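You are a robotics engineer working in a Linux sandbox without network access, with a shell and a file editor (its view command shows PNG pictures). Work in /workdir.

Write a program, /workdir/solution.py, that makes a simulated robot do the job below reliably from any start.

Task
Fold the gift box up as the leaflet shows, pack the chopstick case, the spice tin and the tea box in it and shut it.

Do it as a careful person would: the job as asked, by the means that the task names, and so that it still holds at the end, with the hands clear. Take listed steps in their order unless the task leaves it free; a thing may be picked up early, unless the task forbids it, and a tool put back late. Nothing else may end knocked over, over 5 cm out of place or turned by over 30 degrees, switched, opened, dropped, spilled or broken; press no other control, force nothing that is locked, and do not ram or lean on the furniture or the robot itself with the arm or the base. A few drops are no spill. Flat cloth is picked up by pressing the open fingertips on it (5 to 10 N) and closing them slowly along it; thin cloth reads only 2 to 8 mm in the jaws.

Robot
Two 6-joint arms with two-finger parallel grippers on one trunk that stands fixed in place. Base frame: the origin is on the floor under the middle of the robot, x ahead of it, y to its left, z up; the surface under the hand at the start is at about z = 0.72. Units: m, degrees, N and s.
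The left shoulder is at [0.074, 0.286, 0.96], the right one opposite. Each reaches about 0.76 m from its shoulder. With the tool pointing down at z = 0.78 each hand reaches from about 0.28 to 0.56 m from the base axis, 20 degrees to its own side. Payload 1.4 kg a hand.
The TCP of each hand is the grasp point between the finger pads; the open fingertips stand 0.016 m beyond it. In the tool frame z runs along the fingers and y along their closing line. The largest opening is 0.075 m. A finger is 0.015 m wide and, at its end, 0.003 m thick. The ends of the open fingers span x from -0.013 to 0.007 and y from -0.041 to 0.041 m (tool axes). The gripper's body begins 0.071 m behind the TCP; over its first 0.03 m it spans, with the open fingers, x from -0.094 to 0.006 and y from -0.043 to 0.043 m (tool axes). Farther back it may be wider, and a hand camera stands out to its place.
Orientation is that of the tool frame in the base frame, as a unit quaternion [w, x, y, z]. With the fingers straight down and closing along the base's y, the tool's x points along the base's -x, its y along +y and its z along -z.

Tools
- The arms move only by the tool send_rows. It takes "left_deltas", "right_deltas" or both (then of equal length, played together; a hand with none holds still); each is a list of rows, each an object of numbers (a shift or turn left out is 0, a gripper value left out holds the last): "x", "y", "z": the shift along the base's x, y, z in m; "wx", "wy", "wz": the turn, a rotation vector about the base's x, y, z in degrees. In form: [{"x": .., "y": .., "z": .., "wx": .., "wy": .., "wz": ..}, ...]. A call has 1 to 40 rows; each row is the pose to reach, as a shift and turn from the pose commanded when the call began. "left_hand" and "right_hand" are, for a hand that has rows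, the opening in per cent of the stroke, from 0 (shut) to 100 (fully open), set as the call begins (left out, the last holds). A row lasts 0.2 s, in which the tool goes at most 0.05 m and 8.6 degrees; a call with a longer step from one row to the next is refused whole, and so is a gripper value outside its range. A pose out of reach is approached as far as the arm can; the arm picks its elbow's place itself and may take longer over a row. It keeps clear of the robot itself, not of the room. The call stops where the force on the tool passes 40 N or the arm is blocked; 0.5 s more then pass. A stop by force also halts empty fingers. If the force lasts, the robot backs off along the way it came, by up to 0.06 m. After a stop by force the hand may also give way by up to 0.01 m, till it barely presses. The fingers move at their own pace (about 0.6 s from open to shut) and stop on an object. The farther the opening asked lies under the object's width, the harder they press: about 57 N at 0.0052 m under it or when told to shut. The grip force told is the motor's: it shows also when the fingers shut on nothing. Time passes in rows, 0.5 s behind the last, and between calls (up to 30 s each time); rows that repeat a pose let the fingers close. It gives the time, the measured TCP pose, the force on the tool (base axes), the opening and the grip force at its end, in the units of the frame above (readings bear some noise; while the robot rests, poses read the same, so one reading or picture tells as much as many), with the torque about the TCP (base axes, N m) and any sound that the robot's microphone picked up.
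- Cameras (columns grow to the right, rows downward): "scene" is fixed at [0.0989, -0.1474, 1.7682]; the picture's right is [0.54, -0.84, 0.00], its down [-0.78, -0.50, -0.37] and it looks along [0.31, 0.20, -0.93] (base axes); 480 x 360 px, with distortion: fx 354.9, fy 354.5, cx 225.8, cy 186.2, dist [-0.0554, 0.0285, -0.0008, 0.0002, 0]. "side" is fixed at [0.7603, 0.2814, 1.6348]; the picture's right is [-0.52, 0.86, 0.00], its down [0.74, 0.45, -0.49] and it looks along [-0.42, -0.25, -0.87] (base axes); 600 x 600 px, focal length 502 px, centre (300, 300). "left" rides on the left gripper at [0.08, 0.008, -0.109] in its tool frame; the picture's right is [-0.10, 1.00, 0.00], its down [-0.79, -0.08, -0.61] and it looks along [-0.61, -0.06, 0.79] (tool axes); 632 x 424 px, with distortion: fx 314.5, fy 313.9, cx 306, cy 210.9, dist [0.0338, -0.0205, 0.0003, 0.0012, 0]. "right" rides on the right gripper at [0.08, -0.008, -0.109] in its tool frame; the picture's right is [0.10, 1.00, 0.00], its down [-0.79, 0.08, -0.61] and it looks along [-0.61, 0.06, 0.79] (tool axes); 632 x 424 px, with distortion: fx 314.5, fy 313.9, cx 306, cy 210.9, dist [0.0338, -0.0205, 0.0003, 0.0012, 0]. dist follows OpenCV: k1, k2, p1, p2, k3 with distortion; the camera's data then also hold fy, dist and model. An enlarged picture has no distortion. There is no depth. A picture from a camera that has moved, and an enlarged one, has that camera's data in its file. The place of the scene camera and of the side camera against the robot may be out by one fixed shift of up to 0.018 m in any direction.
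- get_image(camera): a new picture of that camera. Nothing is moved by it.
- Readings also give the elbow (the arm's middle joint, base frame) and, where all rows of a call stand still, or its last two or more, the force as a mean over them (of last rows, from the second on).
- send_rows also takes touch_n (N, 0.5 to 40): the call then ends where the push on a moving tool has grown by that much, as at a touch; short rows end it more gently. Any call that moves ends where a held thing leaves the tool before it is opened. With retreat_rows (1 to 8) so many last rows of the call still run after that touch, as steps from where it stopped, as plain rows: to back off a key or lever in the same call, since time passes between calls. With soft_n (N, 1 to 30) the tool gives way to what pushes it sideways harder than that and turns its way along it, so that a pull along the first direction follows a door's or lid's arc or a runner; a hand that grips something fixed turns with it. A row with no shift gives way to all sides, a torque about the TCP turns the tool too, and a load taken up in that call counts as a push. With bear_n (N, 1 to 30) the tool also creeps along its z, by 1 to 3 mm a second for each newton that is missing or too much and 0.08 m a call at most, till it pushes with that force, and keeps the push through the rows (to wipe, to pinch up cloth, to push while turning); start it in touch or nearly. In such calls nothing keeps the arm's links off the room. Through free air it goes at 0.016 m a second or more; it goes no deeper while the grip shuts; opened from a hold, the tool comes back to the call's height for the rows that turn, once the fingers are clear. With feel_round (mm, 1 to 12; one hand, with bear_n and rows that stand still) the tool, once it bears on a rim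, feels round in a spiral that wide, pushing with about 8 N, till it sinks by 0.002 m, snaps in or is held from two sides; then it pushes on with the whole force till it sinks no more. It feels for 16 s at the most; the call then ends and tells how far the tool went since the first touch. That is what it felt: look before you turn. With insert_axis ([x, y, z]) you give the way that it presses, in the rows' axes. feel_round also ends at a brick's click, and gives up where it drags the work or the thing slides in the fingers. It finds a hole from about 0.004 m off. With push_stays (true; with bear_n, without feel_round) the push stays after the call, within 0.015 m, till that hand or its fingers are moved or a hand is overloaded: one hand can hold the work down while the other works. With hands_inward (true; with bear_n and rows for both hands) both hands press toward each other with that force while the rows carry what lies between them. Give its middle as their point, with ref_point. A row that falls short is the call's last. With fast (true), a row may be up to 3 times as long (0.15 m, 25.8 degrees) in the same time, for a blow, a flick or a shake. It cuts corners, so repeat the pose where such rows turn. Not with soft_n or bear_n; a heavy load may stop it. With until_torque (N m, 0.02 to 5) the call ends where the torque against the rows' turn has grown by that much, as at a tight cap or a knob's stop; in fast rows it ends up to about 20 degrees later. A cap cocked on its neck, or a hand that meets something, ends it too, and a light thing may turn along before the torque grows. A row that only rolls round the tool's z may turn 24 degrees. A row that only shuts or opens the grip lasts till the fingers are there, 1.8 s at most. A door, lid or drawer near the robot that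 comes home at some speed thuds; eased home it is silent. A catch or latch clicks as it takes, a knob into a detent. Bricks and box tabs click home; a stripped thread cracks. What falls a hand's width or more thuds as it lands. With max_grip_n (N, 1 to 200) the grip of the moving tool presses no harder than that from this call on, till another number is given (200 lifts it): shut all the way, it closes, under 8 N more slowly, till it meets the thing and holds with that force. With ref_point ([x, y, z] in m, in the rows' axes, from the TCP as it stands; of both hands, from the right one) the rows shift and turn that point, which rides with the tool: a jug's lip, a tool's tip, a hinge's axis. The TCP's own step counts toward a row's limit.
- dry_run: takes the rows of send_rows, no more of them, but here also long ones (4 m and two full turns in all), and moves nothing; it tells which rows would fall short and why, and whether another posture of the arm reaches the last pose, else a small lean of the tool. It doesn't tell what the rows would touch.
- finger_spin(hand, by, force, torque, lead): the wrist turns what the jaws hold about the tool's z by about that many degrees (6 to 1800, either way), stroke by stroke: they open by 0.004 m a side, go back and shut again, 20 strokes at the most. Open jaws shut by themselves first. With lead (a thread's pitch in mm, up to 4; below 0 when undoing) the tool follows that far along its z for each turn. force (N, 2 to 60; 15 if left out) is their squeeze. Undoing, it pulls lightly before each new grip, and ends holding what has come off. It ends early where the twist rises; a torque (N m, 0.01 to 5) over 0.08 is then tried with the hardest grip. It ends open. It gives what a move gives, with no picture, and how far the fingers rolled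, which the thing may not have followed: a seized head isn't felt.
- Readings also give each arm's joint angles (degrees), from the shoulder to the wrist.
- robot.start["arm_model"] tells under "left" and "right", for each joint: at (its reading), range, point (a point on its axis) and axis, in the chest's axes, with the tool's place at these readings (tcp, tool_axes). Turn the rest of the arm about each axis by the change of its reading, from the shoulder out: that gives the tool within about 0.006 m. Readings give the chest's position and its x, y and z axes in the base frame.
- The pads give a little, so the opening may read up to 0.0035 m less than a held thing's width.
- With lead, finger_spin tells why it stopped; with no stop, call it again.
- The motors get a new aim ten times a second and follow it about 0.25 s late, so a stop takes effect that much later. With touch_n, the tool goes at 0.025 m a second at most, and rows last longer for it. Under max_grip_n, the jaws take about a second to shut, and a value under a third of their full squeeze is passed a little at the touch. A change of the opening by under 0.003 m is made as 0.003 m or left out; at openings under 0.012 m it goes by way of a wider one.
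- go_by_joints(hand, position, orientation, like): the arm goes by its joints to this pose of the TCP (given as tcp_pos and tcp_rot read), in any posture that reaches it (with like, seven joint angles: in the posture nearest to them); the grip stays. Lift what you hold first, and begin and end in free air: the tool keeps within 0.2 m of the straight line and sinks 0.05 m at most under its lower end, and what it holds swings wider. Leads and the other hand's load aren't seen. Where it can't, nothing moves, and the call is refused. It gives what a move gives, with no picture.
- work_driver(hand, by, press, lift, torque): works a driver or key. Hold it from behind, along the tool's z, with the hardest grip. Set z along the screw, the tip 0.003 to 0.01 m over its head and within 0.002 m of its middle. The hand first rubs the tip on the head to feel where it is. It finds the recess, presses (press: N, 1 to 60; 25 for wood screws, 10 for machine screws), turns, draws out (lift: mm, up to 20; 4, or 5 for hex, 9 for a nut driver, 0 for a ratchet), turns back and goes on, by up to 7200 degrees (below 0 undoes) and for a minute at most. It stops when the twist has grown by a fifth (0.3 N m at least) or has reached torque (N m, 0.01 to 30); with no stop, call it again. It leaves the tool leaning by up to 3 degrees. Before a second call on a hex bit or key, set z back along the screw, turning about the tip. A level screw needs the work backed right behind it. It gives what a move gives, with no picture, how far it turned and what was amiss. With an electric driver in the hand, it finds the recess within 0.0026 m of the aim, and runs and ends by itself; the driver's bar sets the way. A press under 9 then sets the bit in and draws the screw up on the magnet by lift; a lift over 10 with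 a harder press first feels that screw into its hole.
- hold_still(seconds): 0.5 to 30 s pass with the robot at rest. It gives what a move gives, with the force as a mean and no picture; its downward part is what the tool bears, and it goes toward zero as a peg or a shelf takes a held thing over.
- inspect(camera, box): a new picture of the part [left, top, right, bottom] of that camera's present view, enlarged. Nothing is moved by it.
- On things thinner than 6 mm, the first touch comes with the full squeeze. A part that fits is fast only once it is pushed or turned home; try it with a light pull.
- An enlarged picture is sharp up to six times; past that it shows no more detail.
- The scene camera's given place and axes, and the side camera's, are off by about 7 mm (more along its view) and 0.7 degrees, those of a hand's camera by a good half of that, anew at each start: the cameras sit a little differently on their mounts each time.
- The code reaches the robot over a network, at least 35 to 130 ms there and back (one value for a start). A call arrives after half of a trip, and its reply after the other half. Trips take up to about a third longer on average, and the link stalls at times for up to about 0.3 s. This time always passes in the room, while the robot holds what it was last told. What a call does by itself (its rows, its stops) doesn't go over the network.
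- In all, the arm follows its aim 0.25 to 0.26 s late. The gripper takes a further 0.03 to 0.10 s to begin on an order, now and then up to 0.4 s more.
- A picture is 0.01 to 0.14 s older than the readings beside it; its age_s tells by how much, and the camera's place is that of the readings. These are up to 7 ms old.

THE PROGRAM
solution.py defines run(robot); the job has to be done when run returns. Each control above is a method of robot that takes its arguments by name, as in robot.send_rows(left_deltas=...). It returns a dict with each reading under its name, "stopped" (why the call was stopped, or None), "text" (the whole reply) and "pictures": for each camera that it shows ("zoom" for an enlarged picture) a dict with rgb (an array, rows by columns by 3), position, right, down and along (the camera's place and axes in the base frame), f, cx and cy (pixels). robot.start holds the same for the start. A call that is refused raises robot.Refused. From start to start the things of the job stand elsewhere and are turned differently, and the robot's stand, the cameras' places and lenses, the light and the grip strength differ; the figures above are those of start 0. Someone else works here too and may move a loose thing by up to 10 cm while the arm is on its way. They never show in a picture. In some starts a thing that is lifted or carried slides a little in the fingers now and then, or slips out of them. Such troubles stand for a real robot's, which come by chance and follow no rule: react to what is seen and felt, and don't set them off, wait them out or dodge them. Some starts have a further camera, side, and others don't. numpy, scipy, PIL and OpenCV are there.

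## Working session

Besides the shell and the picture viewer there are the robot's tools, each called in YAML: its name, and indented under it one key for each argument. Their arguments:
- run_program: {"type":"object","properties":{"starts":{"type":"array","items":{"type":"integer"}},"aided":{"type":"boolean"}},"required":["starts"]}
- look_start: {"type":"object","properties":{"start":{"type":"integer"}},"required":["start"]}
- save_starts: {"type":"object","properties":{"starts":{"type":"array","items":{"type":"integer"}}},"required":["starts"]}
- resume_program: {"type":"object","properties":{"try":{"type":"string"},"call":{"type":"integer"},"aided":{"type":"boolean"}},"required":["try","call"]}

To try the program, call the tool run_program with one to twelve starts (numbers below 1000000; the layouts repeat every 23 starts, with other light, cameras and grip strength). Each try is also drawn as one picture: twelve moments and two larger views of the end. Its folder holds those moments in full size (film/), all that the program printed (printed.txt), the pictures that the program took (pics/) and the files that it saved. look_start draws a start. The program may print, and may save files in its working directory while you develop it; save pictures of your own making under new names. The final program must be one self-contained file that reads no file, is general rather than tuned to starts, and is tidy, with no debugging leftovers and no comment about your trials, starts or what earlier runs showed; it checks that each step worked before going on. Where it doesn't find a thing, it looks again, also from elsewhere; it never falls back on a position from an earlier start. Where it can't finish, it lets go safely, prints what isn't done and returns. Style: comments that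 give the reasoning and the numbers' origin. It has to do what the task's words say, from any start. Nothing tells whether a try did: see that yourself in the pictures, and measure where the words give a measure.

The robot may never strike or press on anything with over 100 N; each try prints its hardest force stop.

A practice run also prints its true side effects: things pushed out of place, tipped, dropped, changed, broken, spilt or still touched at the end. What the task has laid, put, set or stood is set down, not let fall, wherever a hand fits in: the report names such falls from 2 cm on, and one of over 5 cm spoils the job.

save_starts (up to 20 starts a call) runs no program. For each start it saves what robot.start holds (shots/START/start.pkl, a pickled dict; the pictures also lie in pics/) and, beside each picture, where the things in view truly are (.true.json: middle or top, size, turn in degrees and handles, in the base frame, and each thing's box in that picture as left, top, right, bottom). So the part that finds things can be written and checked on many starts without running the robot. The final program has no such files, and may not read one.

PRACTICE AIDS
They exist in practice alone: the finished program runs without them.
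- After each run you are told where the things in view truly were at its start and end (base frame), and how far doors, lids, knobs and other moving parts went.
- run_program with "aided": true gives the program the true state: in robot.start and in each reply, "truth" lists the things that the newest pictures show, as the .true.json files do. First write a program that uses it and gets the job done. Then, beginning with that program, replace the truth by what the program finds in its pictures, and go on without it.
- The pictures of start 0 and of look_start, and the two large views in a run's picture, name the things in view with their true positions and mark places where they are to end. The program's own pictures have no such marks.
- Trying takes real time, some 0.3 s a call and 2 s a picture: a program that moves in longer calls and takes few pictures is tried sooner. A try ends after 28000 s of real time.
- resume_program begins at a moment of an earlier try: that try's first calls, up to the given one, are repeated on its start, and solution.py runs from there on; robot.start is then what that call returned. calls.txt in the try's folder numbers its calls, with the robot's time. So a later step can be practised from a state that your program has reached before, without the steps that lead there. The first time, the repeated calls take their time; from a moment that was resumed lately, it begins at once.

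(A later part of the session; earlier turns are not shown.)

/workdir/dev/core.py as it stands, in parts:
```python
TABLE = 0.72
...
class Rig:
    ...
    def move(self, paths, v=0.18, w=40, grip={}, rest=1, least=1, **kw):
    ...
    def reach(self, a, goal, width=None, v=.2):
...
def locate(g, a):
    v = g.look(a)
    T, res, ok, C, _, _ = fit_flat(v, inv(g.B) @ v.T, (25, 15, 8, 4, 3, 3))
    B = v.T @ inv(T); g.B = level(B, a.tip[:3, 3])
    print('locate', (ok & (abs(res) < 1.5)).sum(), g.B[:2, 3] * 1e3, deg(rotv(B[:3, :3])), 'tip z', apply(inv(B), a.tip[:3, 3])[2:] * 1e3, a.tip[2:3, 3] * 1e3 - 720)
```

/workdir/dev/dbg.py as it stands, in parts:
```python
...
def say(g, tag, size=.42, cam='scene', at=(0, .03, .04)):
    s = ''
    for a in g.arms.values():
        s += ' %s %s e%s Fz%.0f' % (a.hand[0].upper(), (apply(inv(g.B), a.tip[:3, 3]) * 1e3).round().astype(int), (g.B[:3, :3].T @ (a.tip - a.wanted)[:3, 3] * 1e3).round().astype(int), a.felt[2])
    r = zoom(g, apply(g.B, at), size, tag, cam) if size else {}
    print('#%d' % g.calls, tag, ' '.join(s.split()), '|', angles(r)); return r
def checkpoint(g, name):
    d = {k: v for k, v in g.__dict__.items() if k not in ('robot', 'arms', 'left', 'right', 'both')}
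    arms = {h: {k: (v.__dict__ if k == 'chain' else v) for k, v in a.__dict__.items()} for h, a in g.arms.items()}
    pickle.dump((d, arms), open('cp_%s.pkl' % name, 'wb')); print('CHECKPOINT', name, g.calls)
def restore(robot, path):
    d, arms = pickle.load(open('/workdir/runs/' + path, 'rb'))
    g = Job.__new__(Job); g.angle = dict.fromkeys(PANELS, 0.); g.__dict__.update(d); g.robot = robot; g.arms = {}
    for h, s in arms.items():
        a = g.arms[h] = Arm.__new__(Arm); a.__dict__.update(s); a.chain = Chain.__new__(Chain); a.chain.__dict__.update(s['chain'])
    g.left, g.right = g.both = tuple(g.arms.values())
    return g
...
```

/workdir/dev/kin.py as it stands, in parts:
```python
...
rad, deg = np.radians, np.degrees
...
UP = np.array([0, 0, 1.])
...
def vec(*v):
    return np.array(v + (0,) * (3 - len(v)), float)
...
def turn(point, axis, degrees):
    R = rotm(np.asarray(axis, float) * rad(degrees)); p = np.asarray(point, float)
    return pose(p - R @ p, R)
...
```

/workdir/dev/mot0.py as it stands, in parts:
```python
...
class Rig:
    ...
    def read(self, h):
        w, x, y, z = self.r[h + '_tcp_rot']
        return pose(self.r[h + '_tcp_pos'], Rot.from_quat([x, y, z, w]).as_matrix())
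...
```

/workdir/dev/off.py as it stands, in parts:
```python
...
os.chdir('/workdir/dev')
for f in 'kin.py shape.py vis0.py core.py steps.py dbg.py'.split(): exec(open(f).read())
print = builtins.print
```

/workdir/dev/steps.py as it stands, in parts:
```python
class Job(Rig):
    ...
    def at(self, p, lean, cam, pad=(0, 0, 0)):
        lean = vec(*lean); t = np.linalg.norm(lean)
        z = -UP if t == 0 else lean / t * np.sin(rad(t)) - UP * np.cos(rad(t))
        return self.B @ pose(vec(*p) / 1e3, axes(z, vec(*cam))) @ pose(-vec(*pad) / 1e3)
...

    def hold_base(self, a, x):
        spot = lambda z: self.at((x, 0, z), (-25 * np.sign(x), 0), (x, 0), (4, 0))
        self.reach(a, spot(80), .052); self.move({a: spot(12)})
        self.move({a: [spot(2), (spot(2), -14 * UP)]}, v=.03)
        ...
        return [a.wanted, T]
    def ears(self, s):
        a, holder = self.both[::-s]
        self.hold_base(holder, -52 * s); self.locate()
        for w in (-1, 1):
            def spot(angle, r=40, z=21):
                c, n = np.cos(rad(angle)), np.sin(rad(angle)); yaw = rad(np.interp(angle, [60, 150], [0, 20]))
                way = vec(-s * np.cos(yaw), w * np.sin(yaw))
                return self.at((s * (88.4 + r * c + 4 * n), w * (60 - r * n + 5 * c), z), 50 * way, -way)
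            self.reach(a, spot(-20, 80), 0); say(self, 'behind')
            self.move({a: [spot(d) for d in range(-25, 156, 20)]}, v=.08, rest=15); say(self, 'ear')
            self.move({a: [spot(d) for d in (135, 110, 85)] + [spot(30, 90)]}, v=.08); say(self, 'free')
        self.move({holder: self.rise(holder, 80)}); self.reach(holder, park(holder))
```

```bash
cd /workdir/dev; cat vis0.py sheet.py build.sh; cat ../runs/039_start4/out.txt; ls ../runs/039_start4 ../runs/039_start4/pics | head -50
```

```text
from scipy import ndimage
HALF = [(0, -107), (5, -108.2), (9, -111.7), (11, -117.6), (88.4, -117.6), (88.4, -115.8), (116, -114), (140, -100.3), (140, -63), (137, -58.7), (88.4, -58.5), (88.4, -56), (152.7, -56.6), (152.7, -53.7),
        (157.6, -53.7), (218, -50.5), (218, 50.5), (157.6, 53.7), (152.7, 53.7), (152.7, 56.6), (88.4, 56), (88.4, 58.5), (137, 58.7), (140, 63), (140, 100.3), (116, 114), (88.4, 115.8), (88.4, 117.9), (82.6, 117.9),
        (82.6, 119.5), (95, 122.3), (102.8, 126.4), (109.6, 131.5), (117.5, 139.4), (124.6, 148.3), (131, 157), (136, 166), (136, 203), (82.6, 222), (82.6, 227.6), (78.6, 227.6), (78.6, 261), (76.9, 269.3), (72.2, 276.4), (65, 281.1), (56.6, 282.8), (0, 282.8)]
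OUTLINE = np.array(HALF + [(-x, y) for x, y in HALF[-2:0:-1]]) / 1e3
def outline_samples(step=0.004):
    P = []; N = []
    for a, b in zip(OUTLINE, np.roll(OUTLINE, -1, 0)):
        L = np.linalg.norm(b - a); t = (b - a) / L
        if L < 0.005: continue
        n = max(1, int(L / step))
        for i in range(n):
            p = a + t * L * (i + .5) / n
            if abs(p[0]) < .143 and .05 < abs(p[1]) < .062: continue
            P.append([*p, 0.0016]); N.append([t[1], -t[0], 0])
    return np.array(P), np.array(N)
class View:
    def __init__(self, pic):
        self.rgb = pic['rgb']; self.h, self.w = self.rgb.shape[:2]
        U, _, V = np.linalg.svd(np.column_stack([pic['right'], pic['down'], pic['along']]))
        self.T = pose(pic['position'], U @ V)
        self.f = np.array([pic['f'], pic.get('fy', pic['f'])]); self.c = np.array([pic['cx'], pic['cy']]) - 0.5
        self.dist = np.asarray(pic.get('dist', np.zeros(5)), float)
        im = cv2.GaussianBlur(self.rgb.astype('f4'), (0, 0), 0.8)
        self.blue = (im[..., 2] - im[..., 0]) / (im[..., 2] + im[..., 0] + 8)
        self.red = im[..., 0] - 0.5 * im[..., 2]
    def project(self, P, T=None):
        X = apply(inv(self.T if T is None else T), P); z = np.maximum(X[..., 2], 1e-3)
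        x = X[..., 0] / z; y = X[..., 1] / z; r = np.minimum(x * x + y * y, 2); k1, k2, p1, p2, _ = self.dist
        k = 1 + k1 * r + k2 * r * r
        return np.stack([x * k + 2 * p1 * x * y + p2 * (r + 2 * x * x), y * k + p1 * (r + 2 * y * y) + 2 * p2 * x * y], -1) * self.f + self.c
    def rays(self, uv):
        K = np.array([[self.f[0], 0, self.c[0]], [0, self.f[1], self.c[1]], [0, 0, 1]])
        n = cv2.undistortPoints(np.asarray(uv, float).reshape(-1, 1, 2), K, self.dist).reshape(-1, 2)
        return np.c_[n, np.ones(len(n))]
    def at(self, im, uv, fill=0):
        return ndimage.map_coordinates(im, [uv[..., 1], uv[..., 0]], order=1, cval=fill)
    def find_edges(self, uv, n, reach):
        s = np.arange(-reach - 3, reach + 3.1, 0.5); line = uv[:, None] + s[None, :, None] * n[:, None]
        b = self.at(self.blue, line); r = self.at(self.red, line)
        ok = (b[:, :-12] > 0.08) & (b[:, 12:] < -0.15)
        g = r[:, 7:-5] - r[:, 5:-7]; s = s[6:-6]
        score = g * ok * (1 - 0.5 * (s / reach) ** 2)
        i = np.clip(score.argmax(1), 1, len(s) - 2); k = np.arange(len(i))
        a, m, c = g[k, i - 1], g[k, i], g[k, i + 1]
        return s[i] + 0.5 * np.clip((a - c) / np.minimum(2 * (a - 2 * m + c), -1e-6), -1, 1), score.max(1) > 1
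def fit_flat(v, T, reaches=(50, 40, 25, 15, 8, 4, 3, 3)):
    """T: camera in box frame"""
    P0, N = outline_samples()
    for reach in reaches:
        P = P0.copy(); P[:, 2] = np.where(((T[:3, 3] - P) * N).sum(1) > 0, 0.0008, .0016)
        uv = v.project(P, T); t = v.project(P + np.cross([0, 0, 1], N) * 1e-3, T) - uv
        n = t[:, ::-1] * [1, -1] / (np.linalg.norm(t, axis=1)[:, None] + 1e-9)
        n *= np.sign((n * (v.project(P + N * 1e-3, T) - uv)).sum(1))[:, None]
        d, ok = v.find_edges(uv, n, reach)
        step = lambda x: T @ pose(x[:3], rotm(x[3:]))
        J = np.stack([((v.project(P, step(e * 1e-5)) - uv) * n).sum(1) / 1e-5 for e in np.eye(6)], 1)
        x = np.zeros(6); sg = max(reach / 4, 0.7)
        for _ in range(8):
            w = ok / (1 + ((d - J @ x) / sg) ** 2) ** (1 if reach > 20 else 2) / sg ** 2
            H = J.T @ (J * w[:, None]) + np.diag([1 / .005 ** 2] * 3 + [1 / .03 ** 2] * 3)
            x = np.linalg.solve(H, J.T @ (w * d))
        T = step(x)
    res = d - J @ x
    return T, res, ok, np.linalg.inv(H), (v.project(P + N * 1e-3, T) - v.project(P, T)), n
def find_tip(wood, uv, side):
    """apex of the finger's silhouette near pixel uv; wood: float image, >0 on wood"""
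    u, v = int(uv[0]), int(uv[1]); k = 4
    w = cv2.resize(wood[v - 40:v + 50, u - 45:u + 45], None, fx=k, fy=k, interpolation=cv2.INTER_CUBIC)
    m = cv2.morphologyEx((w < 0).astype('u1'), cv2.MORPH_OPEN, cv2.getStructuringElement(cv2.MORPH_ELLIPSE, (13, 13)))
    n, lab = cv2.connectedComponents(m)
    c = np.bincount(lab[-1], minlength=2); c[0] = 0
    y, x = np.nonzero(lab == max(1, c.argmax()))
    if len(y) == 0 or y.min() < 20: return None
    top = y < y.min() + 2 * k
    width = (y == y.min() + 15 * k).sum() / k
    if not 11 < width < 21: return None
    return np.array([u - 45 + (x[top].mean() + .5) / k - .5, v - 40 + y.min() / k - .5])
def woodness(v):
    im = cv2.GaussianBlur(v.rgb.astype('f4'), (0, 0), 0.7); d = im[..., 0] - im[..., 2]
    near = cv2.GaussianBlur(cv2.dilate(d, np.ones((15, 15))), (0, 0), 2)
    return d - np.maximum(0.4 * near, 15)
import sys,pickle,glob,numpy as np,cv2
from PIL import Image
# sheet.py run [cols width] [filter: call numbers a-b, or tags]
def load(run):
    L=[];f=open(sorted(glob.glob(f'/workdir/runs/{run}*'))[-1]+'/log.pkl','rb')
    while True:
        try:L.append(pickle.load(f))
        except EOFError:return L
if __name__=='__main__':
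    L=load(sys.argv[1]);cols=int(sys.argv[2]);W=int(sys.argv[3]);F=sys.argv[4:]
    def ok(l):
        for f in F:
            if f.replace('-','').isdigit():
                a=f.split('-')
                if int(a[0])<=l['n']<=int(a[-1]):return True
            elif l['tag'].startswith(f):return True
        return not F
    ims=[];L=[l for l in L if ok(l)];H=int(W*max(l['pic']['rgb'].shape[0]/l['pic']['rgb'].shape[1] for l in L))
    for l in L:
        im=l['pic']['rgb'];im=cv2.resize(im,(W,int(W*im.shape[0]/im.shape[1])),interpolation=cv2.INTER_AREA);im=(255*(im/255)**.7).astype('u1')
        o=np.zeros((H,W,3),'u1');o[:len(im)]=im[:H];cv2.putText(o,'%d %s'%(l['n'],l['tag']),(3,16),0,.55,(255,255,0),2);ims.append(o)
    ims+=[0*ims[0]]*(-len(ims)%cols)
    Image.fromarray(np.vstack([np.hstack(ims[i:i+cols]) for i in range(0,len(ims),cols)])).save('/workdir/dev/t.png')
#!/bin/bash
cd /workdir/dev; cat "$@" > ../solution.py; python3 -c "import ast;ast.parse(open('/workdir/solution.py').read())"
#128 locate bw=76 fw=87 lfe=-1 lid=-6 rbe=-1 rfe=-1 rlw=-1 | box 371 -3 -90 tilt 0
#130 behind L [-163 -94 19] e[-1 -2 -2] Fz3 R [49 -3 1] e[ 1 -3 -3] Fz16 | bw=76 fw=87 lfe=-1 rbe=-1 rfe=-1 | box 371 -3 -90 tilt 0
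#132 ear L [-53 -35 21] e[1 3 0] Fz2 R [50 -3 1] e[ 1 -2 -3] Fz16 | bw=76 fw=76 lbe=-1 lfe=152 rbe=-1 rfe=-1 | box 371 -3 -90 tilt 0
#134 free L [-169 -20 21] e[ 0 -1 0] Fz-2 R [50 -3 1] e[ 1 -3 -3] Fz18 | bw=76 fw=76 lbe=-1 lfe=86 rbe=-1 rfe=-1 | box 371 -3 -90 tilt 0
#136 behind L [-162 93 20] e[ 0 1 -1] Fz2 R [50 -3 1] e[ 1 -3 -3] Fz17 | bw=76 fw=76 lbe=-1 rbe=-1 rfe=-1 | box 371 -3 -90 tilt 0
#138 ear L [-54 39 20] e[-1 0 -1] Fz3 R [50 -2 1] e[ 1 -1 -3] Fz17 | bw=78 fw=76 lbe=36 lfe=86 llw=12 rbe=-1 rfe=-1 | box 373 -4 -91 tilt 0
#140 free L [-169 22 21] e[-1 3 0] Fz1 R [50 -2 1] e[ 1 -1 -3] Fz17 | bw=78 fw=76 lbe=36 lfe=86 rbe=-1 rfe=-1 | box 373 -4 -91 tilt 0
#146 locate bw=78 fw=76 lbe=36 lfe=86 llw=12 lid=-7 rfe=-1 | box 373 -4 -91 tilt 0
#148 behind L [-53 -3 3] e[-4 0 -1] Fz20 R [164 -96 20] e[ 1 -3 -1] Fz3 | bw=78 fw=76 lbe=36 lfe=86 rfe=-1 | box 373 -4 -91 tilt 0
#150 ear L [-53 -3 3] e[-3 0 -1] Fz20 R [ 54 -37 22] e[0 2 1] Fz3 | bw=78 fw=76 lbe=36 lfe=86 rbe=-1 rfe=152 | box 373 -4 -91 tilt 0
#152 free L [-52 -3 3] e[-3 0 -1] Fz20 R [169 -21 21] e[ 0 -1 0] Fz-4 | bw=78 fw=76 lbe=36 lfe=86 rbe=-1 rfe=86 | box 373 -4 -91 tilt 0
#154 behind L [-52 -3 3] e[-3 0 -1] Fz20 R [164 92 22] e[1 0 1] Fz2 | bw=78 fw=76 lbe=36 lfe=86 rbe=-1 rlw=-1 | box 373 -4 -91 tilt 0
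#156 ear L [-53 -2 3] e[-3 0 -1] Fz20 R [54 39 22] e[0 1 2] Fz2 | bw=79 fw=76 lbe=36 lfe=86 rfe=86 rlw=2 | box 374 -4 -91 tilt 0
#158 free L [-53 -3 2] e[-4 -1 -1] Fz20 R [169 20 22] e[1 0 1] Fz2 | bw=79 fw=76 lbe=36 lfe=86 rfe=86 | box 374 -4 -91 tilt 0
CHECKPOINT ears 160
../runs/039_start4:
calls.txt
cp_ears.pkl
film
film.png
log.pkl
out.txt
pics
printed.txt
solution.py

../runs/039_start4/pics:
162_zoom.json
162_zoom.png
164_zoom.json
164_zoom.png
167_zoom.json
167_zoom.png
169_zoom.json
169_zoom.png
171_zoom.json
171_zoom.png
173_zoom.json
173_zoom.png
176_zoom.json
176_zoom.png
183_zoom.json
183_zoom.png
185_zoom.json
185_zoom.png
187_zoom.json
187_zoom.png
190_zoom.json
190_zoom.png
192_zoom.json
192_zoom.png
194_zoom.json
194_zoom.png
196_zoom.json
196_zoom.png
```

View /workdir/dev/t.png

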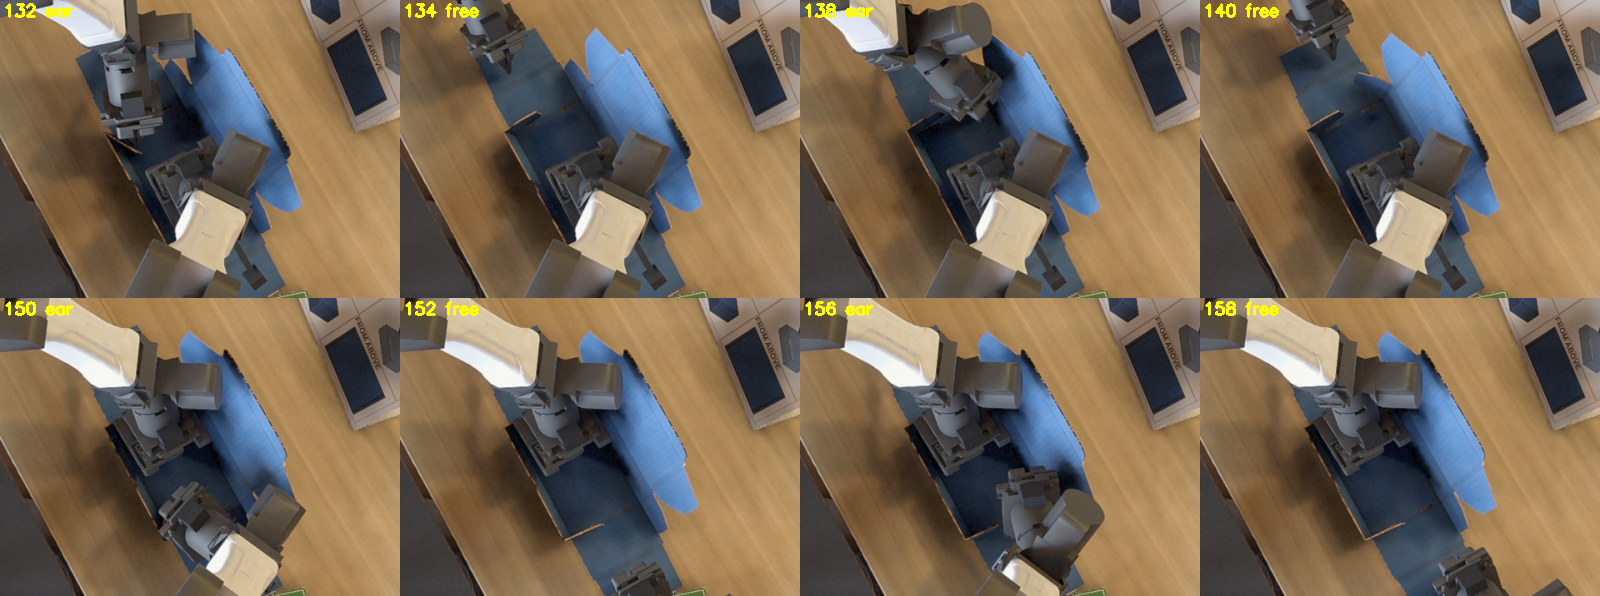

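```bash
cd /workdir/dev; python3 - <<'E'
s=open('steps.py').read()
i=s.index('    def ears(self, s):')
s=s[:i]+'''    def ear(self, s, w):
        a = self.both[s > 0]
        def spot(angle, r=38, z=22):
            c, n = np.cos(rad(angle)), np.sin(rad(angle)); yaw = rad(np.interp(angle, [60, 150], [0, 20]))
            way = vec(-s * np.cos(yaw), w * np.sin(yaw))
            T = self.at((s * (88.4 + r * c + 4 * n), w * (61 - r * n + 5 * c), z), 50 * way, -way)
            return turn(T[:3, 3], self.B[:3, 0], (w > 0) * np.interp(angle, [30, 150], [25, 8])) @ T
        self.reach(a, spot(-22, 85), 0); say(self, 'behind')
        if w > 0:
            for d in (-40, -10, 20, 50, 80): self.move({a: spot(d)}, v=.08); say(self, 'e%d' % d)
        self.move({a: [spot(d) for d in range(95 if w > 0 else -25, 156, 20)]}, v=.08, rest=15); say(self, 'ear')
        self.move({a: [spot(d) for d in (135, 110, 85)] + [spot(30, 90)]}, v=.08); say(self, 'free')
    def ears(self, s):
        a, holder = self.both[::-s]
        self.hold_base(holder, -52 * s); self.locate()
        for w in (1, -1): self.ear(s, w)
'''
open('steps.py','w').write(s)
E
cat > e7.py <<'E'
Job.locate = true_locate
@guarded
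def run(robot):
    g = restore(robot, '038_start4/cp_away.pkl')
    g.ears(1); checkpoint(g, 'ears')
E
./b
```

```text
(no output)
```

resume_program:
  try: "038_start4"
  call: 124
  aided: true

```text
start 4: the program ran to its end; ended at 240 s after 26 calls; force stops 0; side effects: gift box is still touched; picture: runs/040_start4/film.png
truly, at the start (base frame, m): gift box middle [0.332, 0.069, 0.721], turned -90.0 degrees; chopstick case middle [0.431, 0.337, 0.728], turned 170.0 degrees; gift box inside top [0.336, 0.069, 0.722], turned -90.0 degrees; spice tin middle [0.288, -0.252, 0.729], turned 9.0 degrees; tea box middle [0.471, -0.228, 0.729], turned 17.0 degrees; gift box right inner wall middle [0.332, -0.119, 0.721], turned to 0.0 degrees (shut 90.0, open 0.0); gift box right wall top middle [0.332, -0.087, 0.721], turned to 0.0 degrees (shut 90.0, open 0.0); gift box right outer wall middle [0.332, -0.053, 0.721], turned to -0.0 degrees (shut 90.0, open 0.0); gift box left outer wall middle [0.333, 0.191, 0.721], turned to -0.0 degrees (shut 90.0, open 0.0); gift box left back ear middle [0.418, 0.182, 0.721], turned to 0.0 degrees (shut 90.0, open 0.0); gift box back wall middle [0.419, 0.068, 0.721], turned to -0.0 degrees (shut 90.0, open 0.0); gift box right front ear middle [0.247, -0.044, 0.721], turned to -0.0 degrees (shut 90.0, open 0.0); gift box left wall top middle [0.333, 0.224, 0.721], turned to 0.0 degrees (shut 90.0, open 0.0); gift box right back ear middle [0.417, -0.045, 0.721], turned to 0.0 degrees (shut 90.0, open 0.0); gift box left front ear middle [0.247, 0.182, 0.721], turned to -0.0 degrees (shut 90.0, open 0.0); gift box front wall middle [0.246, 0.069, 0.721], turned to 0.0 degrees (shut 90.0,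 open 0.0)
truly, at the end (base frame, m): gift box middle [0.385, 0.006, 0.721], turned -82.0 degrees; chopstick case middle [0.431, 0.337, 0.728], turned 170.0 degrees; gift box inside top [0.389, 0.006, 0.722], turned -82.0 degrees; spice tin middle [0.288, -0.252, 0.729], turned 9.0 degrees; tea box middle [0.407, -0.271, 0.729], turned 72.0 degrees; gift box right front ear middle [0.348, -0.114, 0.751], turned to 10.7 degrees (shut 90.0, open 0.0); gift box left outer wall middle [0.367, 0.126, 0.721], turned to 0.3 degrees (shut 90.0, open 0.0); gift box right inner wall middle [0.412, -0.181, 0.722], turned to 0.2 degrees (shut 90.0, open 0.0); gift box front wall middle [0.328, -0.003, 0.752], turned to 86.7 degrees (shut 90.0, open 0.0); gift box right wall top middle [0.407, -0.148, 0.721], turned to 1.1 degrees (shut 90.0, open 0.0); gift box left front ear middle [0.311, 0.109, 0.75], turned to -0.7 degrees (shut 90.0, open 0.0); gift box back wall middle [0.453, 0.015, 0.749], turned to 66.4 degrees (shut 90.0, open 0.0); gift box left back ear middle [0.436, 0.127, 0.748], turned to -1.0 degrees (shut 90.0, open 0.0); gift box right outer wall middle [0.402, -0.115, 0.721], turned to -0.0 degrees (shut 90.0, open 0.0); gift box left wall top middle [0.363, 0.159, 0.721], turned to -0.0 degrees (shut 90.0, open 0.0); gift box left inner wall middle [0.358, 0.192, 0.722], turned to 0.0 degrees (shut 90.0, open 0.0)
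truly, parts that move: gift box right inner wall turns from 90 (shut) to 0 (open) degrees: 0 at the start, 0 to 0.2 on the way, 0.2 at the end; gift box right wall top turns from 90 (shut) to 0 (open) degrees: 0 at the start, 0 to 1.1 on the way, 1.1 at the end; gift box right outer wall turns from 90 (shut) to 0 (open) degrees: -0 at the start, -0.7 to 0.2 on the way, -0 at the end; gift box left outer wall turns from 90 (shut) to 0 (open) degrees: -0 at the start, -0 to 0.3 on the way, 0.3 at the end; gift box left back ear turns from 90 (shut) to 0 (open) degrees: 0 at the start, -1 to 0 on the way, -1 at the end; gift box back wall turns from 90 (shut) to 0 (open) degrees: -0 at the start, -0 to 83.4 on the way, 66.4 at the end; gift box right front ear turns from 90 (shut) to 0 (open) degrees: -0 at the start, -0.7 to 24.6 on the way, 10.7 at the end; gift box left wall top turns from 90 (shut) to 0 (open) degrees: 0 at the start, 0 to 0 on the way, -0 at the end
```

```bash
cd /workdir; dev/last 4 400 e free
```

```text
040_start4
#128 locate bw=76 fw=87 lbe=-1 lfe=-1 lid=-6 rfe=-1 | box 371 -3 -90 tilt 0
#130 behind L [-52 1 3] e[-3 1 -1] Fz18 R [166 95 21] e[ 1 -2 -1] Fz2 | bw=76 fw=87 lbe=-1 lfe=-1 rbe=-1 rlw=-1 | box 371 -3 -90 tilt 0
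#132 e-40 L [-52 1 3] e[-3 1 -1] Fz18 R [117 93 23] e[2 4 1] Fz2 | bw=76 fw=87 lbe=-1 lfe=-1 rlw=-1 | box 371 -3 -90 tilt 0
#134 e-10 L [-52 1 3] e[-3 1 -1] Fz18 R [124 78 27] e[-1 6 5] Fz-4 | bw=82 fw=87 lbe=-1 lfe=-1 rbe=10 rlw=-1 | box 371 -3 -90 tilt 0
#136 e20 L [-52 1 3] e[-3 1 -1] Fz18 R [126 61 29] e[1 8 7] Fz-2 | bw=83 fw=87 lbe=-1 lfe=-1 rbe=26 rlw=-1 | box 371 -3 -90 tilt 0
#138 e50 L [-52 1 3] e[-3 1 -1] Fz18 R [117 40 27] e[1 5 5] Fz-4 | bw=83 fw=87 lbe=-1 lfe=-1 rbe=53 rfe=-1 rlw=-1 | box 371 -3 -90 tilt 0
#140 e80 L [-52 1 3] e[-3 1 -1] Fz18 R [102 24 21] e[ 3 0 -1] Fz2 | bw=82 fw=87 lbe=-1 lfe=-1 rbe=77 rfe=-1 | box 371 -3 -90 tilt 0
#142 ear L [-52 1 3] e[-3 1 -1] Fz18 R [57 40 21] e[ 1 0 -1] Fz3 | bw=66 fw=87 lbe=-1 lfe=-1 rbe=146 rfe=-1 rlw=-1 | box 371 -3 -90 tilt 0
#144 free L [-52 1 3] e[-4 1 -1] Fz19 R [168 19 22] e[ 0 -1 0] Fz-4 | bw=66 fw=87 lbe=-1 lfe=-1 rbe=82 rfe=-1 | box 371 -3 -90 tilt 0
#146 behind L [-51 1 2] e[-3 1 -2] Fz18 R [ 167 -101 21] e[ 1 -4 -1] Fz1 | bw=66 fw=87 lbe=-1 lfe=-1 rfe=-1 | box 371 -3 -90 tilt 0
#148 ear L [-56 6 3] e[-8 6 -1] Fz20 R [ 65 -49 19] e[10 -8 -3] Fz3 | bw=66 fw=96 lbe=-1 lfe=-1 rbe=82 rfe=25 row=-1 rwt=1 | box 385 6 -82 tilt 0
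#150 free L [-56 6 2] e[-8 6 -1] Fz18 R [169 -22 22] e[ 1 -2 0] Fz-3 | bw=66 fw=87 lbe=-1 lfe=-1 rfe=11 rwt=1 | box 385 6 -82 tilt 0
CHECKPOINT ears 150
```

View /workdir/dev/t.png

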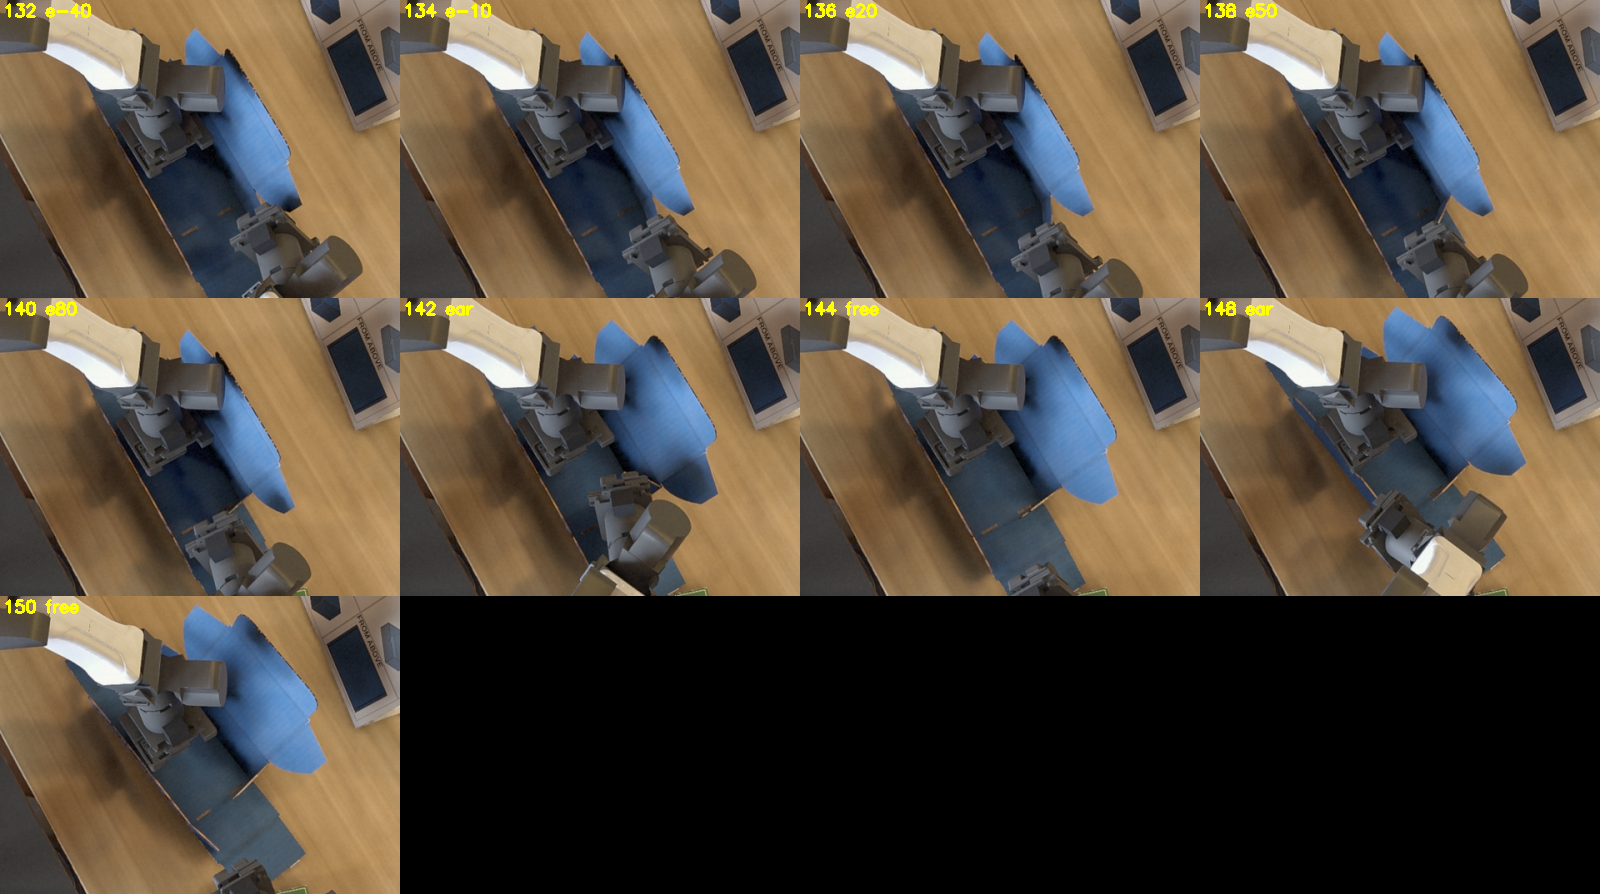

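```bash
cd /workdir; tail -12 runs/036_start4/out.txt | cut -c1-220; grep -h "over\|front" runs/03[345]*/out.txt | cut -c1-200
```

```text
#92 under L [ 19 248 83] e[ 1 1 -1] Fz-2 R [ 16 -24 21] e[ -1 -6 -11] Fz7 | bw=12 fw=145 lfe=-8 lid=9 rfe=-8 tf=32 | box 394 -40 -3 tilt 0
#94 up L [18 45 48] e[ 0 3 -2] Fz1 R [ 17 -24 21] e[ -1 -6 -11] Fz7 | bw=105 fw=145 lfe=-8 rfe=-9 tf=25 | box 394 -40 -3 tilt 0
#96 over L [22 19 30] e[ 4 3 -3] Fz7 R [ 17 -24 21] e[ -1 -6 -11] Fz6 | bw=141 fw=145 lbe=-4 lfe=-9 lid=-20 rbe=-4 rfe=-9 rlw=-3 tf=19 | box 394 -40 -3 tilt 0
#98 free L [ -2 181 59] e[-3 1 -1] Fz-3 R [ 17 -24 21] e[ -1 -6 -11] Fz7 | bw=78 fw=145 lfe=-9 lid=-6 rbe=-1 rfe=-9 tf=22 | box 394 -40 -3 tilt 0
#100 free L [ -2 180 59] e[-3 0 -1] Fz-3 R [ -1 -112 68] e[-1 -2 -2] Fz-3 | bw=77 fw=87 lbe=-1 lfe=-1 lid=-6 rbe=-1 rfe=-1 rlw=-1 tf=22 | box 396 -24 -1 tilt 0
#101 locate bw=77 fw=87 lbe=-1 lfe=-1 lid=-6 rbe=-1 rfe=-1 rlw=-1 tf=22 | box 396 -24 -1 tilt 0
CHECKPOINT walls 101
shift right 8
#105 grip L [-134 382 182] e[0 1 2] Fz1 R [-26 -56 43] e[-1 0 1] Fz1 | bw=77 fw=87 lbe=-1 lfe=-1 lid=-6 rfe=-1 | box 396 -24 -1 tilt 0
#109 shifted L [-377 69 182] e[-1 1 2] Fz1 R [-26 -52 98] e[-1 4 6] Fz-1 | bw=76 fw=87 lbe=-1 lfe=-1 lid=-6 rfe=-1 tf=22 | box 381 -7 -63 tilt 0
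#110 locate bw=76 fw=87 lbe=-1 lfe=-1 lid=-6 rfe=-1 tf=22 | box 381 -7 -63 tilt 0
shift right 11
#89 front L [28 29 -2] e[ 3 -1 -4] Fz6 R [ 24 -20 30] e[ 1 -2 0] Fz6 | fw=140 lfe=-4 rfe=-4 | box 394 -39 -3 tilt 0
#91 front L [ 2 314 48] e[ 1 4 -2] Fz2 R [ 24 -20 28] e[ 1 -2 -2] Fz5 | fw=142 lfe=-4 rfe=-4 tf=24 | box 394 -39 -3 tilt 0
#104 over L [-4 23 19] e[ -2 7 -12] Fz2 R [ -1 -182 89] e[-1 -2 -1] Fz-3 | bw=54 fw=82 lfe=-1 lid=12 rfe=2 tf=21 | box 385 -124 -7 tilt 0
```

```bash
cd /workdir/dev; python3 - <<'E'
s=open('steps.py').read()
i=s.index('    def hold_base(self')
s=s[:i]+'''    def hold_base(self, a, x, width=.064):
        s = -a.s; spot = lambda z: self.at((x, 0, z), (-35 * s, 0), (s, 0), (4, 0))
        self.reach(a, spot(75), width); self.move({a: spot(12)})
        self.move({a: [spot(2), (spot(2), -20 * UP)]}, v=.03)
    def rise(self, a, z):
        T = a.wanted; T[2, 3] = TABLE + z / 1e3
        return [a.wanted, T]
    def ear(self, s, w):
        a = self.both[s > 0]
        def spot(angle, r=39, z=11):
            c, n = np.cos(rad(angle)), np.sin(rad(angle)); yaw = rad(np.interp(angle, [60, 150], [0, 20]))
            way = vec(-s * np.cos(yaw), w * np.sin(yaw))
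            T = self.at((s * (88.4 + r * c + 4 * n), w * (59 - r * n + 5 * c), z), 50 * way, -way)
            return turn(T[:3, 3], self.B[:3, 0], np.interp(angle, [30, 120], [22 * (w > 0), 8 * w])) @ T
        self.reach(a, spot(-22, 85, 18), 0)
        self.move({a: [spot(d) for d in range(-40, 161, 20)]}, v=.08, rest=15); say(self, 'ear')
        self.move({a: [spot(d) for d in (135, 110, 85)] + [spot(30, 90, 18)]}, v=.08); say(self, 'free')
    def ears(self, s):
        a, holder = self.both[::-s]
        self.hold_base(holder, -32 * s); self.locate()
        for w in (1, -1): self.ear(s, w)
        self.move({holder: self.rise(holder, 75)}); self.reach(holder, self.at((-170 * s, 80, 30), (50 * s, 0), (-s, 0)))
'''
open('steps.py','w').write(s)
E
cat > e7.py <<'E'
Job.locate = true_locate
@guarded
def run(robot):
    g = restore(robot, '038_start4/cp_away.pkl')
    g.ears(1); g.ears(-1); g.locate(); checkpoint(g, 'ears')
E
./b
```

```text
(no output)
```

resume_program:
  try: "038_start4"
  call: 124
  aided: true

```text
start 4: the program ran to its end; ended at 277 s after 33 calls; force stops 0; side effects: none; picture: runs/041_start4/film.png
truly, at the start (base frame, m): gift box middle [0.332, 0.069, 0.721], turned -90.0 degrees; chopstick case middle [0.431, 0.337, 0.728], turned 170.0 degrees; gift box inside top [0.336, 0.069, 0.722], turned -90.0 degrees; spice tin middle [0.288, -0.252, 0.729], turned 9.0 degrees; tea box middle [0.471, -0.228, 0.729], turned 17.0 degrees; gift box right inner wall middle [0.332, -0.119, 0.721], turned to 0.0 degrees (shut 90.0, open 0.0); gift box right wall top middle [0.332, -0.087, 0.721], turned to 0.0 degrees (shut 90.0, open 0.0); gift box right outer wall middle [0.332, -0.053, 0.721], turned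 to -0.0 degrees (shut 90.0, open 0.0); gift box left outer wall middle [0.333, 0.191, 0.721], turned to -0.0 degrees (shut 90.0, open 0.0); gift box left back ear middle [0.418, 0.182, 0.721], turned to 0.0 degrees (shut 90.0, open 0.0); gift box back wall middle [0.419, 0.068, 0.721], turned to -0.0 degrees (shut 90.0, open 0.0); gift box right front ear middle [0.247, -0.044, 0.721], turned to -0.0 degrees (shut 90.0, open 0.0); gift box left wall top middle [0.333, 0.224, 0.721], turned to 0.0 degrees (shut 90.0, open 0.0); gift box right back ear middle [0.417, -0.045, 0.721], turned to 0.0 degrees (shut 90.0, open 0.0); gift box left front ear middle [0.247, 0.182, 0.721], turned to -0.0 degrees (shut 90.0, open 0.0); gift box front wall middle [0.246, 0.069, 0.721], turned to 0.0 degrees (shut 90.0, open 0.0)
truly, at the end (base frame, m): gift box middle [0.382, -0.02, 0.721], turned -96.0 degrees; chopstick case middle [0.431, 0.337, 0.728], turned 170.0 degrees; gift box inside top [0.386, -0.02, 0.722], turned -96.0 degrees; spice tin middle [0.28, -0.259, 0.729], turned 9.0 degrees; tea box middle [0.411, -0.291, 0.729], turned 77.0 degrees; gift box left inner wall middle [0.4, 0.167, 0.721], turned to 0.0 degrees (shut 90.0, open 0.0); gift box left wall top middle [0.397, 0.135, 0.721], turned to 0.0 degrees (shut 90.0, open 0.0); gift box right back ear middle [0.416, -0.117, 0.757], turned to 79.9 degrees (shut 90.0, open 0.0); gift box right lid wing middle [0.477, -0.136, 0.828], turned to -1.3 degrees (shut 90.0, open 0.0); gift box left outer wall middle [0.394, 0.102, 0.721], turned to 0.1 degrees (shut 90.0, open 0.0); gift box right wall top middle [0.366, -0.174, 0.721], turned to 0.1 degrees (shut 90.0, open 0.0); gift box right inner wall middle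 [0.363, -0.207, 0.721], turned to 0.1 degrees (shut 90.0, open 0.0); gift box right outer wall middle [0.37, -0.141, 0.721], turned to 0.0 degrees (shut 90.0, open 0.0); gift box left front ear middle [0.35, 0.07, 0.756], turned to 94.9 degrees (shut 90.0, open 0.0); gift box left back ear middle [0.449, 0.085, 0.752], turned to 25.3 degrees (shut 90.0, open 0.0); gift box right front ear middle [0.333, -0.104, 0.756], turned to 88.6 degrees (shut 90.0, open 0.0)
truly, parts that move: gift box right inner wall turns from 90 (shut) to 0 (open) degrees: 0 at the start, 0 to 0.2 on the way, 0.1 at the end; gift box right wall top turns from 90 (shut) to 0 (open) degrees: 0 at the start, 0 to 0.1 on the way, 0.1 at the end; gift box right outer wall turns from 90 (shut) to 0 (open) degrees: -0 at the start, -0 to 0.2 on the way, 0 at the end; gift box left outer wall turns from 90 (shut) to 0 (open) degrees: -0 at the start, -0 to 0.1 on the way, 0.1 at the end; gift box left back ear turns from 90 (shut) to 0 (open) degrees: 0 at the start, -1 to 25.3 on the way, 25.3 at the end; gift box back wall turns from 90 (shut) to 0 (open) degrees: -0 at the start, -0 to 76 on the way, 74.5 at the end; gift box right front ear turns from 90 (shut) to 0 (open) degrees: -0 at the start, -0.7 to 157 on the way, 88.6 at the end; gift box left wall top turns from 90 (shut) to 0 (open) degrees: 0 at the start, 0 to 0 on the way, 0 at the end
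```

```bash
cd /workdir; dev/last 4 400 e free
```

```text
041_start4
#128 locate bw=76 fw=81 lbe=-1 lfe=-1 lid=-6 rfe=-1 | box 371 -3 -90 tilt 0
#131 ear L [-34 1 3] e[-5 1 -2] Fz26 R [53 36 9] e[ 0 -5 -2] Fz4 | bw=51 fw=81 lbe=-1 lfe=-1 rbe=143 rfe=-1 | box 371 -3 -90 tilt 0
#133 free L [-33 1 3] e[-5 1 -1] Fz27 R [169 17 18] e[ 1 -1 0] Fz-3 | bw=56 fw=81 lbe=-1 lfe=-1 rbe=80 rfe=-1 | box 371 -3 -90 tilt 0
#136 ear L [-33 1 2] e[-5 0 -2] Fz26 R [ 53 -38 13] e[0 3 2] Fz-3 | bw=56 fw=77 lbe=-1 lfe=-1 rbe=80 rfe=157 | box 371 -3 -90 tilt 0
#138 free L [-33 1 2] e[-5 0 -2] Fz27 R [171 -21 17] e[ 2 -2 -1] Fz-3 | bw=56 fw=77 lbe=-1 lfe=-1 rbe=80 rfe=89 | box 372 -3 -90 tilt 0
#144 locate bw=56 fw=77 lbe=-1 rbe=80 rfe=89 | box 372 -3 -90 tilt 0
#147 ear L [-116 90 15] e[-63 49 4] Fz6 R [44 0 0] e[15 1 -4] Fz28 | bw=51 fw=77 lbe=7 rbe=80 rfe=89 | box 379 -20 -97 tilt 0
#149 free L [-169 19 19] e[-1 0 1] Fz-3 R [43 1 0] e[14 2 -4] Fz26 | bw=74 fw=77 lbe=25 lfe=-1 rbe=80 rfe=89 | box 379 -20 -97 tilt 0
#152 ear L [-54 -36 12] e[-1 5 1] Fz-2 R [43 0 0] e[15 1 -5] Fz26 | bw=74 fw=74 lbe=25 lfe=167 rbe=80 rfe=89 | box 379 -20 -97 tilt 0
#154 free L [-170 -18 17] e[-2 0 -1] Fz-4 R [43 0 0] e[15 1 -5] Fz27 | bw=74 fw=74 lbe=25 lfe=95 rbe=80 rfe=89 | box 379 -20 -97 tilt 0
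#157 locate lbe=25 lfe=95 rbe=80 rfe=89 rlw=-1 | box 382 -20 -96 tilt 0
CHECKPOINT ears 157
```

View /workdir/dev/t.png

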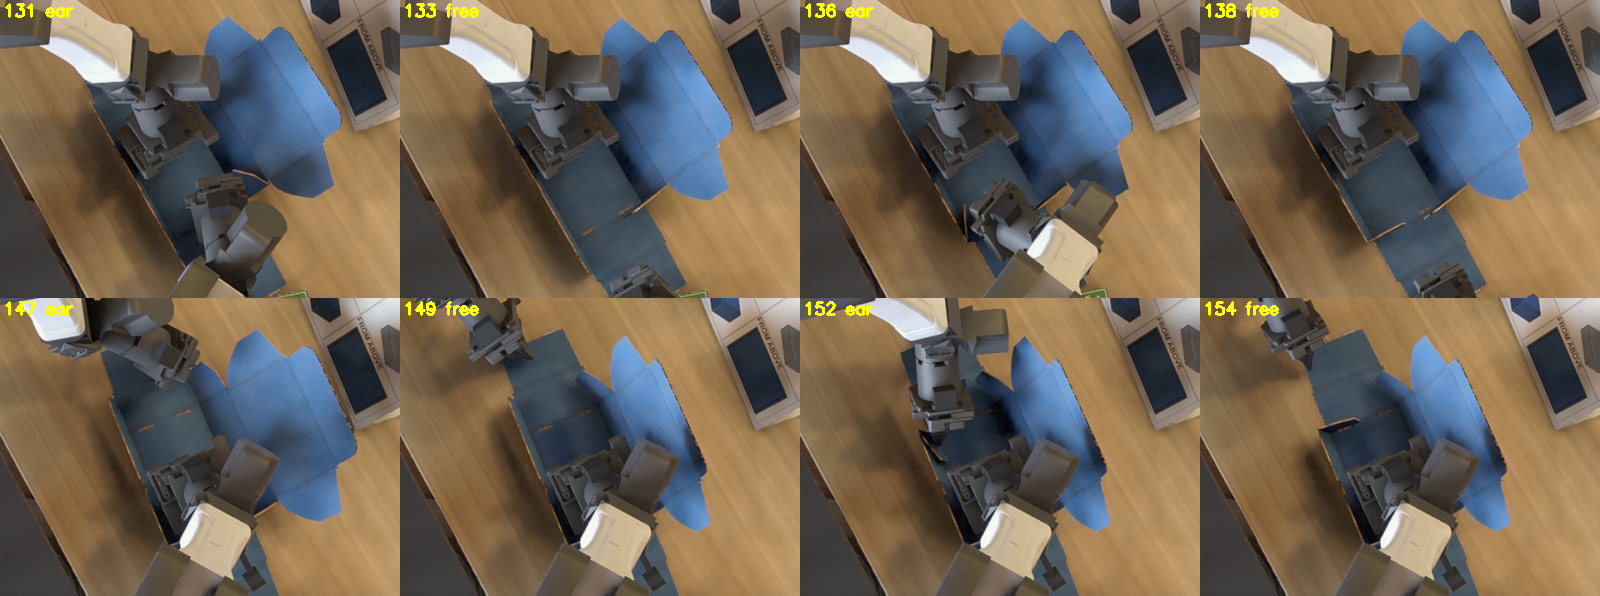

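```bash
cd /workdir/dev; python3 - <<'E'
s=open('steps.py').read()
i=s.index('    def ear(self')
s=s[:i].replace('width=.064','width=.056')+'''    def ear(self, s, w):
        a = self.both[s > 0]
        def spot(angle, r=38, z=None):
            c, n = np.cos(rad(angle)), np.sin(rad(angle)); t = np.interp(angle, [40, 160], [0, 1])
            way = vec(-s * np.cos(.35 * t), w * np.sin(.35 * t))
            p = (s * (88.4 + r * c + 4 * n), w * (59 - r * n + 5 * c)) if angle > 0 else (s * (88.4 + r), w * (64 - angle))
            T = self.at(p + (z or 34 - 20 * t,), (57 - 9 * t) * way, -way)
            return turn(T[:3, 3], self.B[:3, 0], 10 * (w > 0) or -8 * t) @ T
        self.reach(a, spot(-35, 75), 0)
        self.move({a: [spot(d) for d in (-35, *range(0, 161, 20))]}, v=.08, rest=15); say(self, 'ear')
        self.move({a: [spot(135, z=14), spot(110, z=16), spot(85, z=22), spot(30, 90)]}, v=.08); say(self, 'free')
    def ears(self, s):
        a, holder = self.both[::-s]
        self.hold_base(holder, -32 * s); self.locate()
        for w in (1, -1): self.ear(s, w)
        self.move({holder: self.rise(holder, 75)}); self.reach(holder, self.at((-170 * s, 80, 40), (50 * s, 0), (-s, 0)))
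'''
open('steps.py','w').write(s)
E
./b
```

```text
(no output)
```

resume_program:
  try: "038_start4"
  call: 124
  aided: true

```text
start 4: the program ran to its end; ended at 277 s after 33 calls; force stops 0; side effects: none; picture: runs/042_start4/film.png
truly, at the start (base frame, m): gift box middle [0.332, 0.069, 0.721], turned -90.0 degrees; chopstick case middle [0.431, 0.337, 0.728], turned 170.0 degrees; gift box inside top [0.336, 0.069, 0.722], turned -90.0 degrees; spice tin middle [0.288, -0.252, 0.729], turned 9.0 degrees; tea box middle [0.471, -0.228, 0.729], turned 17.0 degrees; gift box right inner wall middle [0.332, -0.119, 0.721], turned to 0.0 degrees (shut 90.0, open 0.0); gift box right wall top middle [0.332, -0.087, 0.721], turned to 0.0 degrees (shut 90.0, open 0.0); gift box right outer wall middle [0.332, -0.053, 0.721], turned to -0.0 degrees (shut 90.0, open 0.0); gift box left outer wall middle [0.333, 0.191, 0.721], turned to -0.0 degrees (shut 90.0, open 0.0); gift box left back ear middle [0.418, 0.182, 0.721], turned to 0.0 degrees (shut 90.0, open 0.0); gift box back wall middle [0.419, 0.068, 0.721], turned to -0.0 degrees (shut 90.0, open 0.0); gift box right front ear middle [0.247, -0.044, 0.721], turned to -0.0 degrees (shut 90.0, open 0.0); gift box left wall top middle [0.333, 0.224, 0.721], turned to 0.0 degrees (shut 90.0, open 0.0); gift box right back ear middle [0.417, -0.045, 0.721], turned to 0.0 degrees (shut 90.0, open 0.0); gift box left front ear middle [0.247, 0.182, 0.721], turned to -0.0 degrees (shut 90.0, open 0.0); gift box front wall middle [0.246, 0.069, 0.721], turned to 0.0 degrees (shut 90.0, open 0.0)
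truly, at the end (base frame, m): gift box middle [0.372, -0.003, 0.721], turned -90.0 degrees; chopstick case middle [0.431, 0.337, 0.728], turned 170.0 degrees; gift box inside top [0.376, -0.003, 0.722], turned -90.0 degrees; spice tin middle [0.288, -0.252, 0.729], turned 9.0 degrees; tea box middle [0.407, -0.271, 0.729], turned 72.0 degrees; gift box left inner wall middle [0.372, 0.185, 0.721], turned to 0.0 degrees (shut 90.0, open 0.0); gift box left wall top middle [0.372, 0.152, 0.721], turned to -0.0 degrees (shut 90.0, open 0.0); gift box left outer wall middle [0.372, 0.119, 0.721], turned to 0.0 degrees (shut 90.0, open 0.0); gift box left front ear middle [0.335, 0.086, 0.754], turned to 88.4 degrees (shut 90.0, open 0.0); gift box right inner wall middle [0.372, -0.191, 0.722], turned to 0.2 degrees (shut 90.0, open 0.0); gift box right lid wing middle [0.475, -0.109, 0.829], turned to -1.2 degrees (shut 90.0, open 0.0); gift box right wall top middle [0.372, -0.159, 0.721], turned to 0.1 degrees (shut 90.0, open 0.0); gift box right back ear middle [0.414, -0.093, 0.757], turned to 86.5 degrees (shut 90.0, open 0.0); gift box left back ear middle [0.414, 0.086, 0.757], turned to 88.6 degrees (shut 90.0, open 0.0); gift box right outer wall middle [0.372, -0.125, 0.721], turned to 0.2 degrees (shut 90.0, open 0.0); gift box right front ear middle [0.335, -0.092, 0.754], turned to 88.3 degrees (shut 90.0, open 0.0)
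truly, parts that move: gift box right inner wall turns from 90 (shut) to 0 (open) degrees: 0 at the start, 0 to 0.2 on the way, 0.2 at the end; gift box right wall top turns from 90 (shut) to 0 (open) degrees: 0 at the start, 0 to 0.1 on the way, 0.1 at the end; gift box right outer wall turns from 90 (shut) to 0 (open) degrees: -0 at the start, -0 to 0.2 on the way, 0.2 at the end; gift box left outer wall turns from 90 (shut) to 0 (open) degrees: -0 at the start, -0 to -0 on the way, 0 at the end; gift box left back ear turns from 90 (shut) to 0 (open) degrees: 0 at the start, -1 to 156.8 on the way, 88.6 at the end; gift box back wall turns from 90 (shut) to 0 (open) degrees: -0 at the start, -0 to 76 on the way, 70.1 at the end; gift box right front ear turns from 90 (shut) to 0 (open) degrees: -0 at the start, -0.7 to 156.1 on the way, 88.3 at the end; gift box left wall top turns from 90 (shut) to 0 (open) degrees: 0 at the start, 0 to 0 on the way, -0 at the end
```

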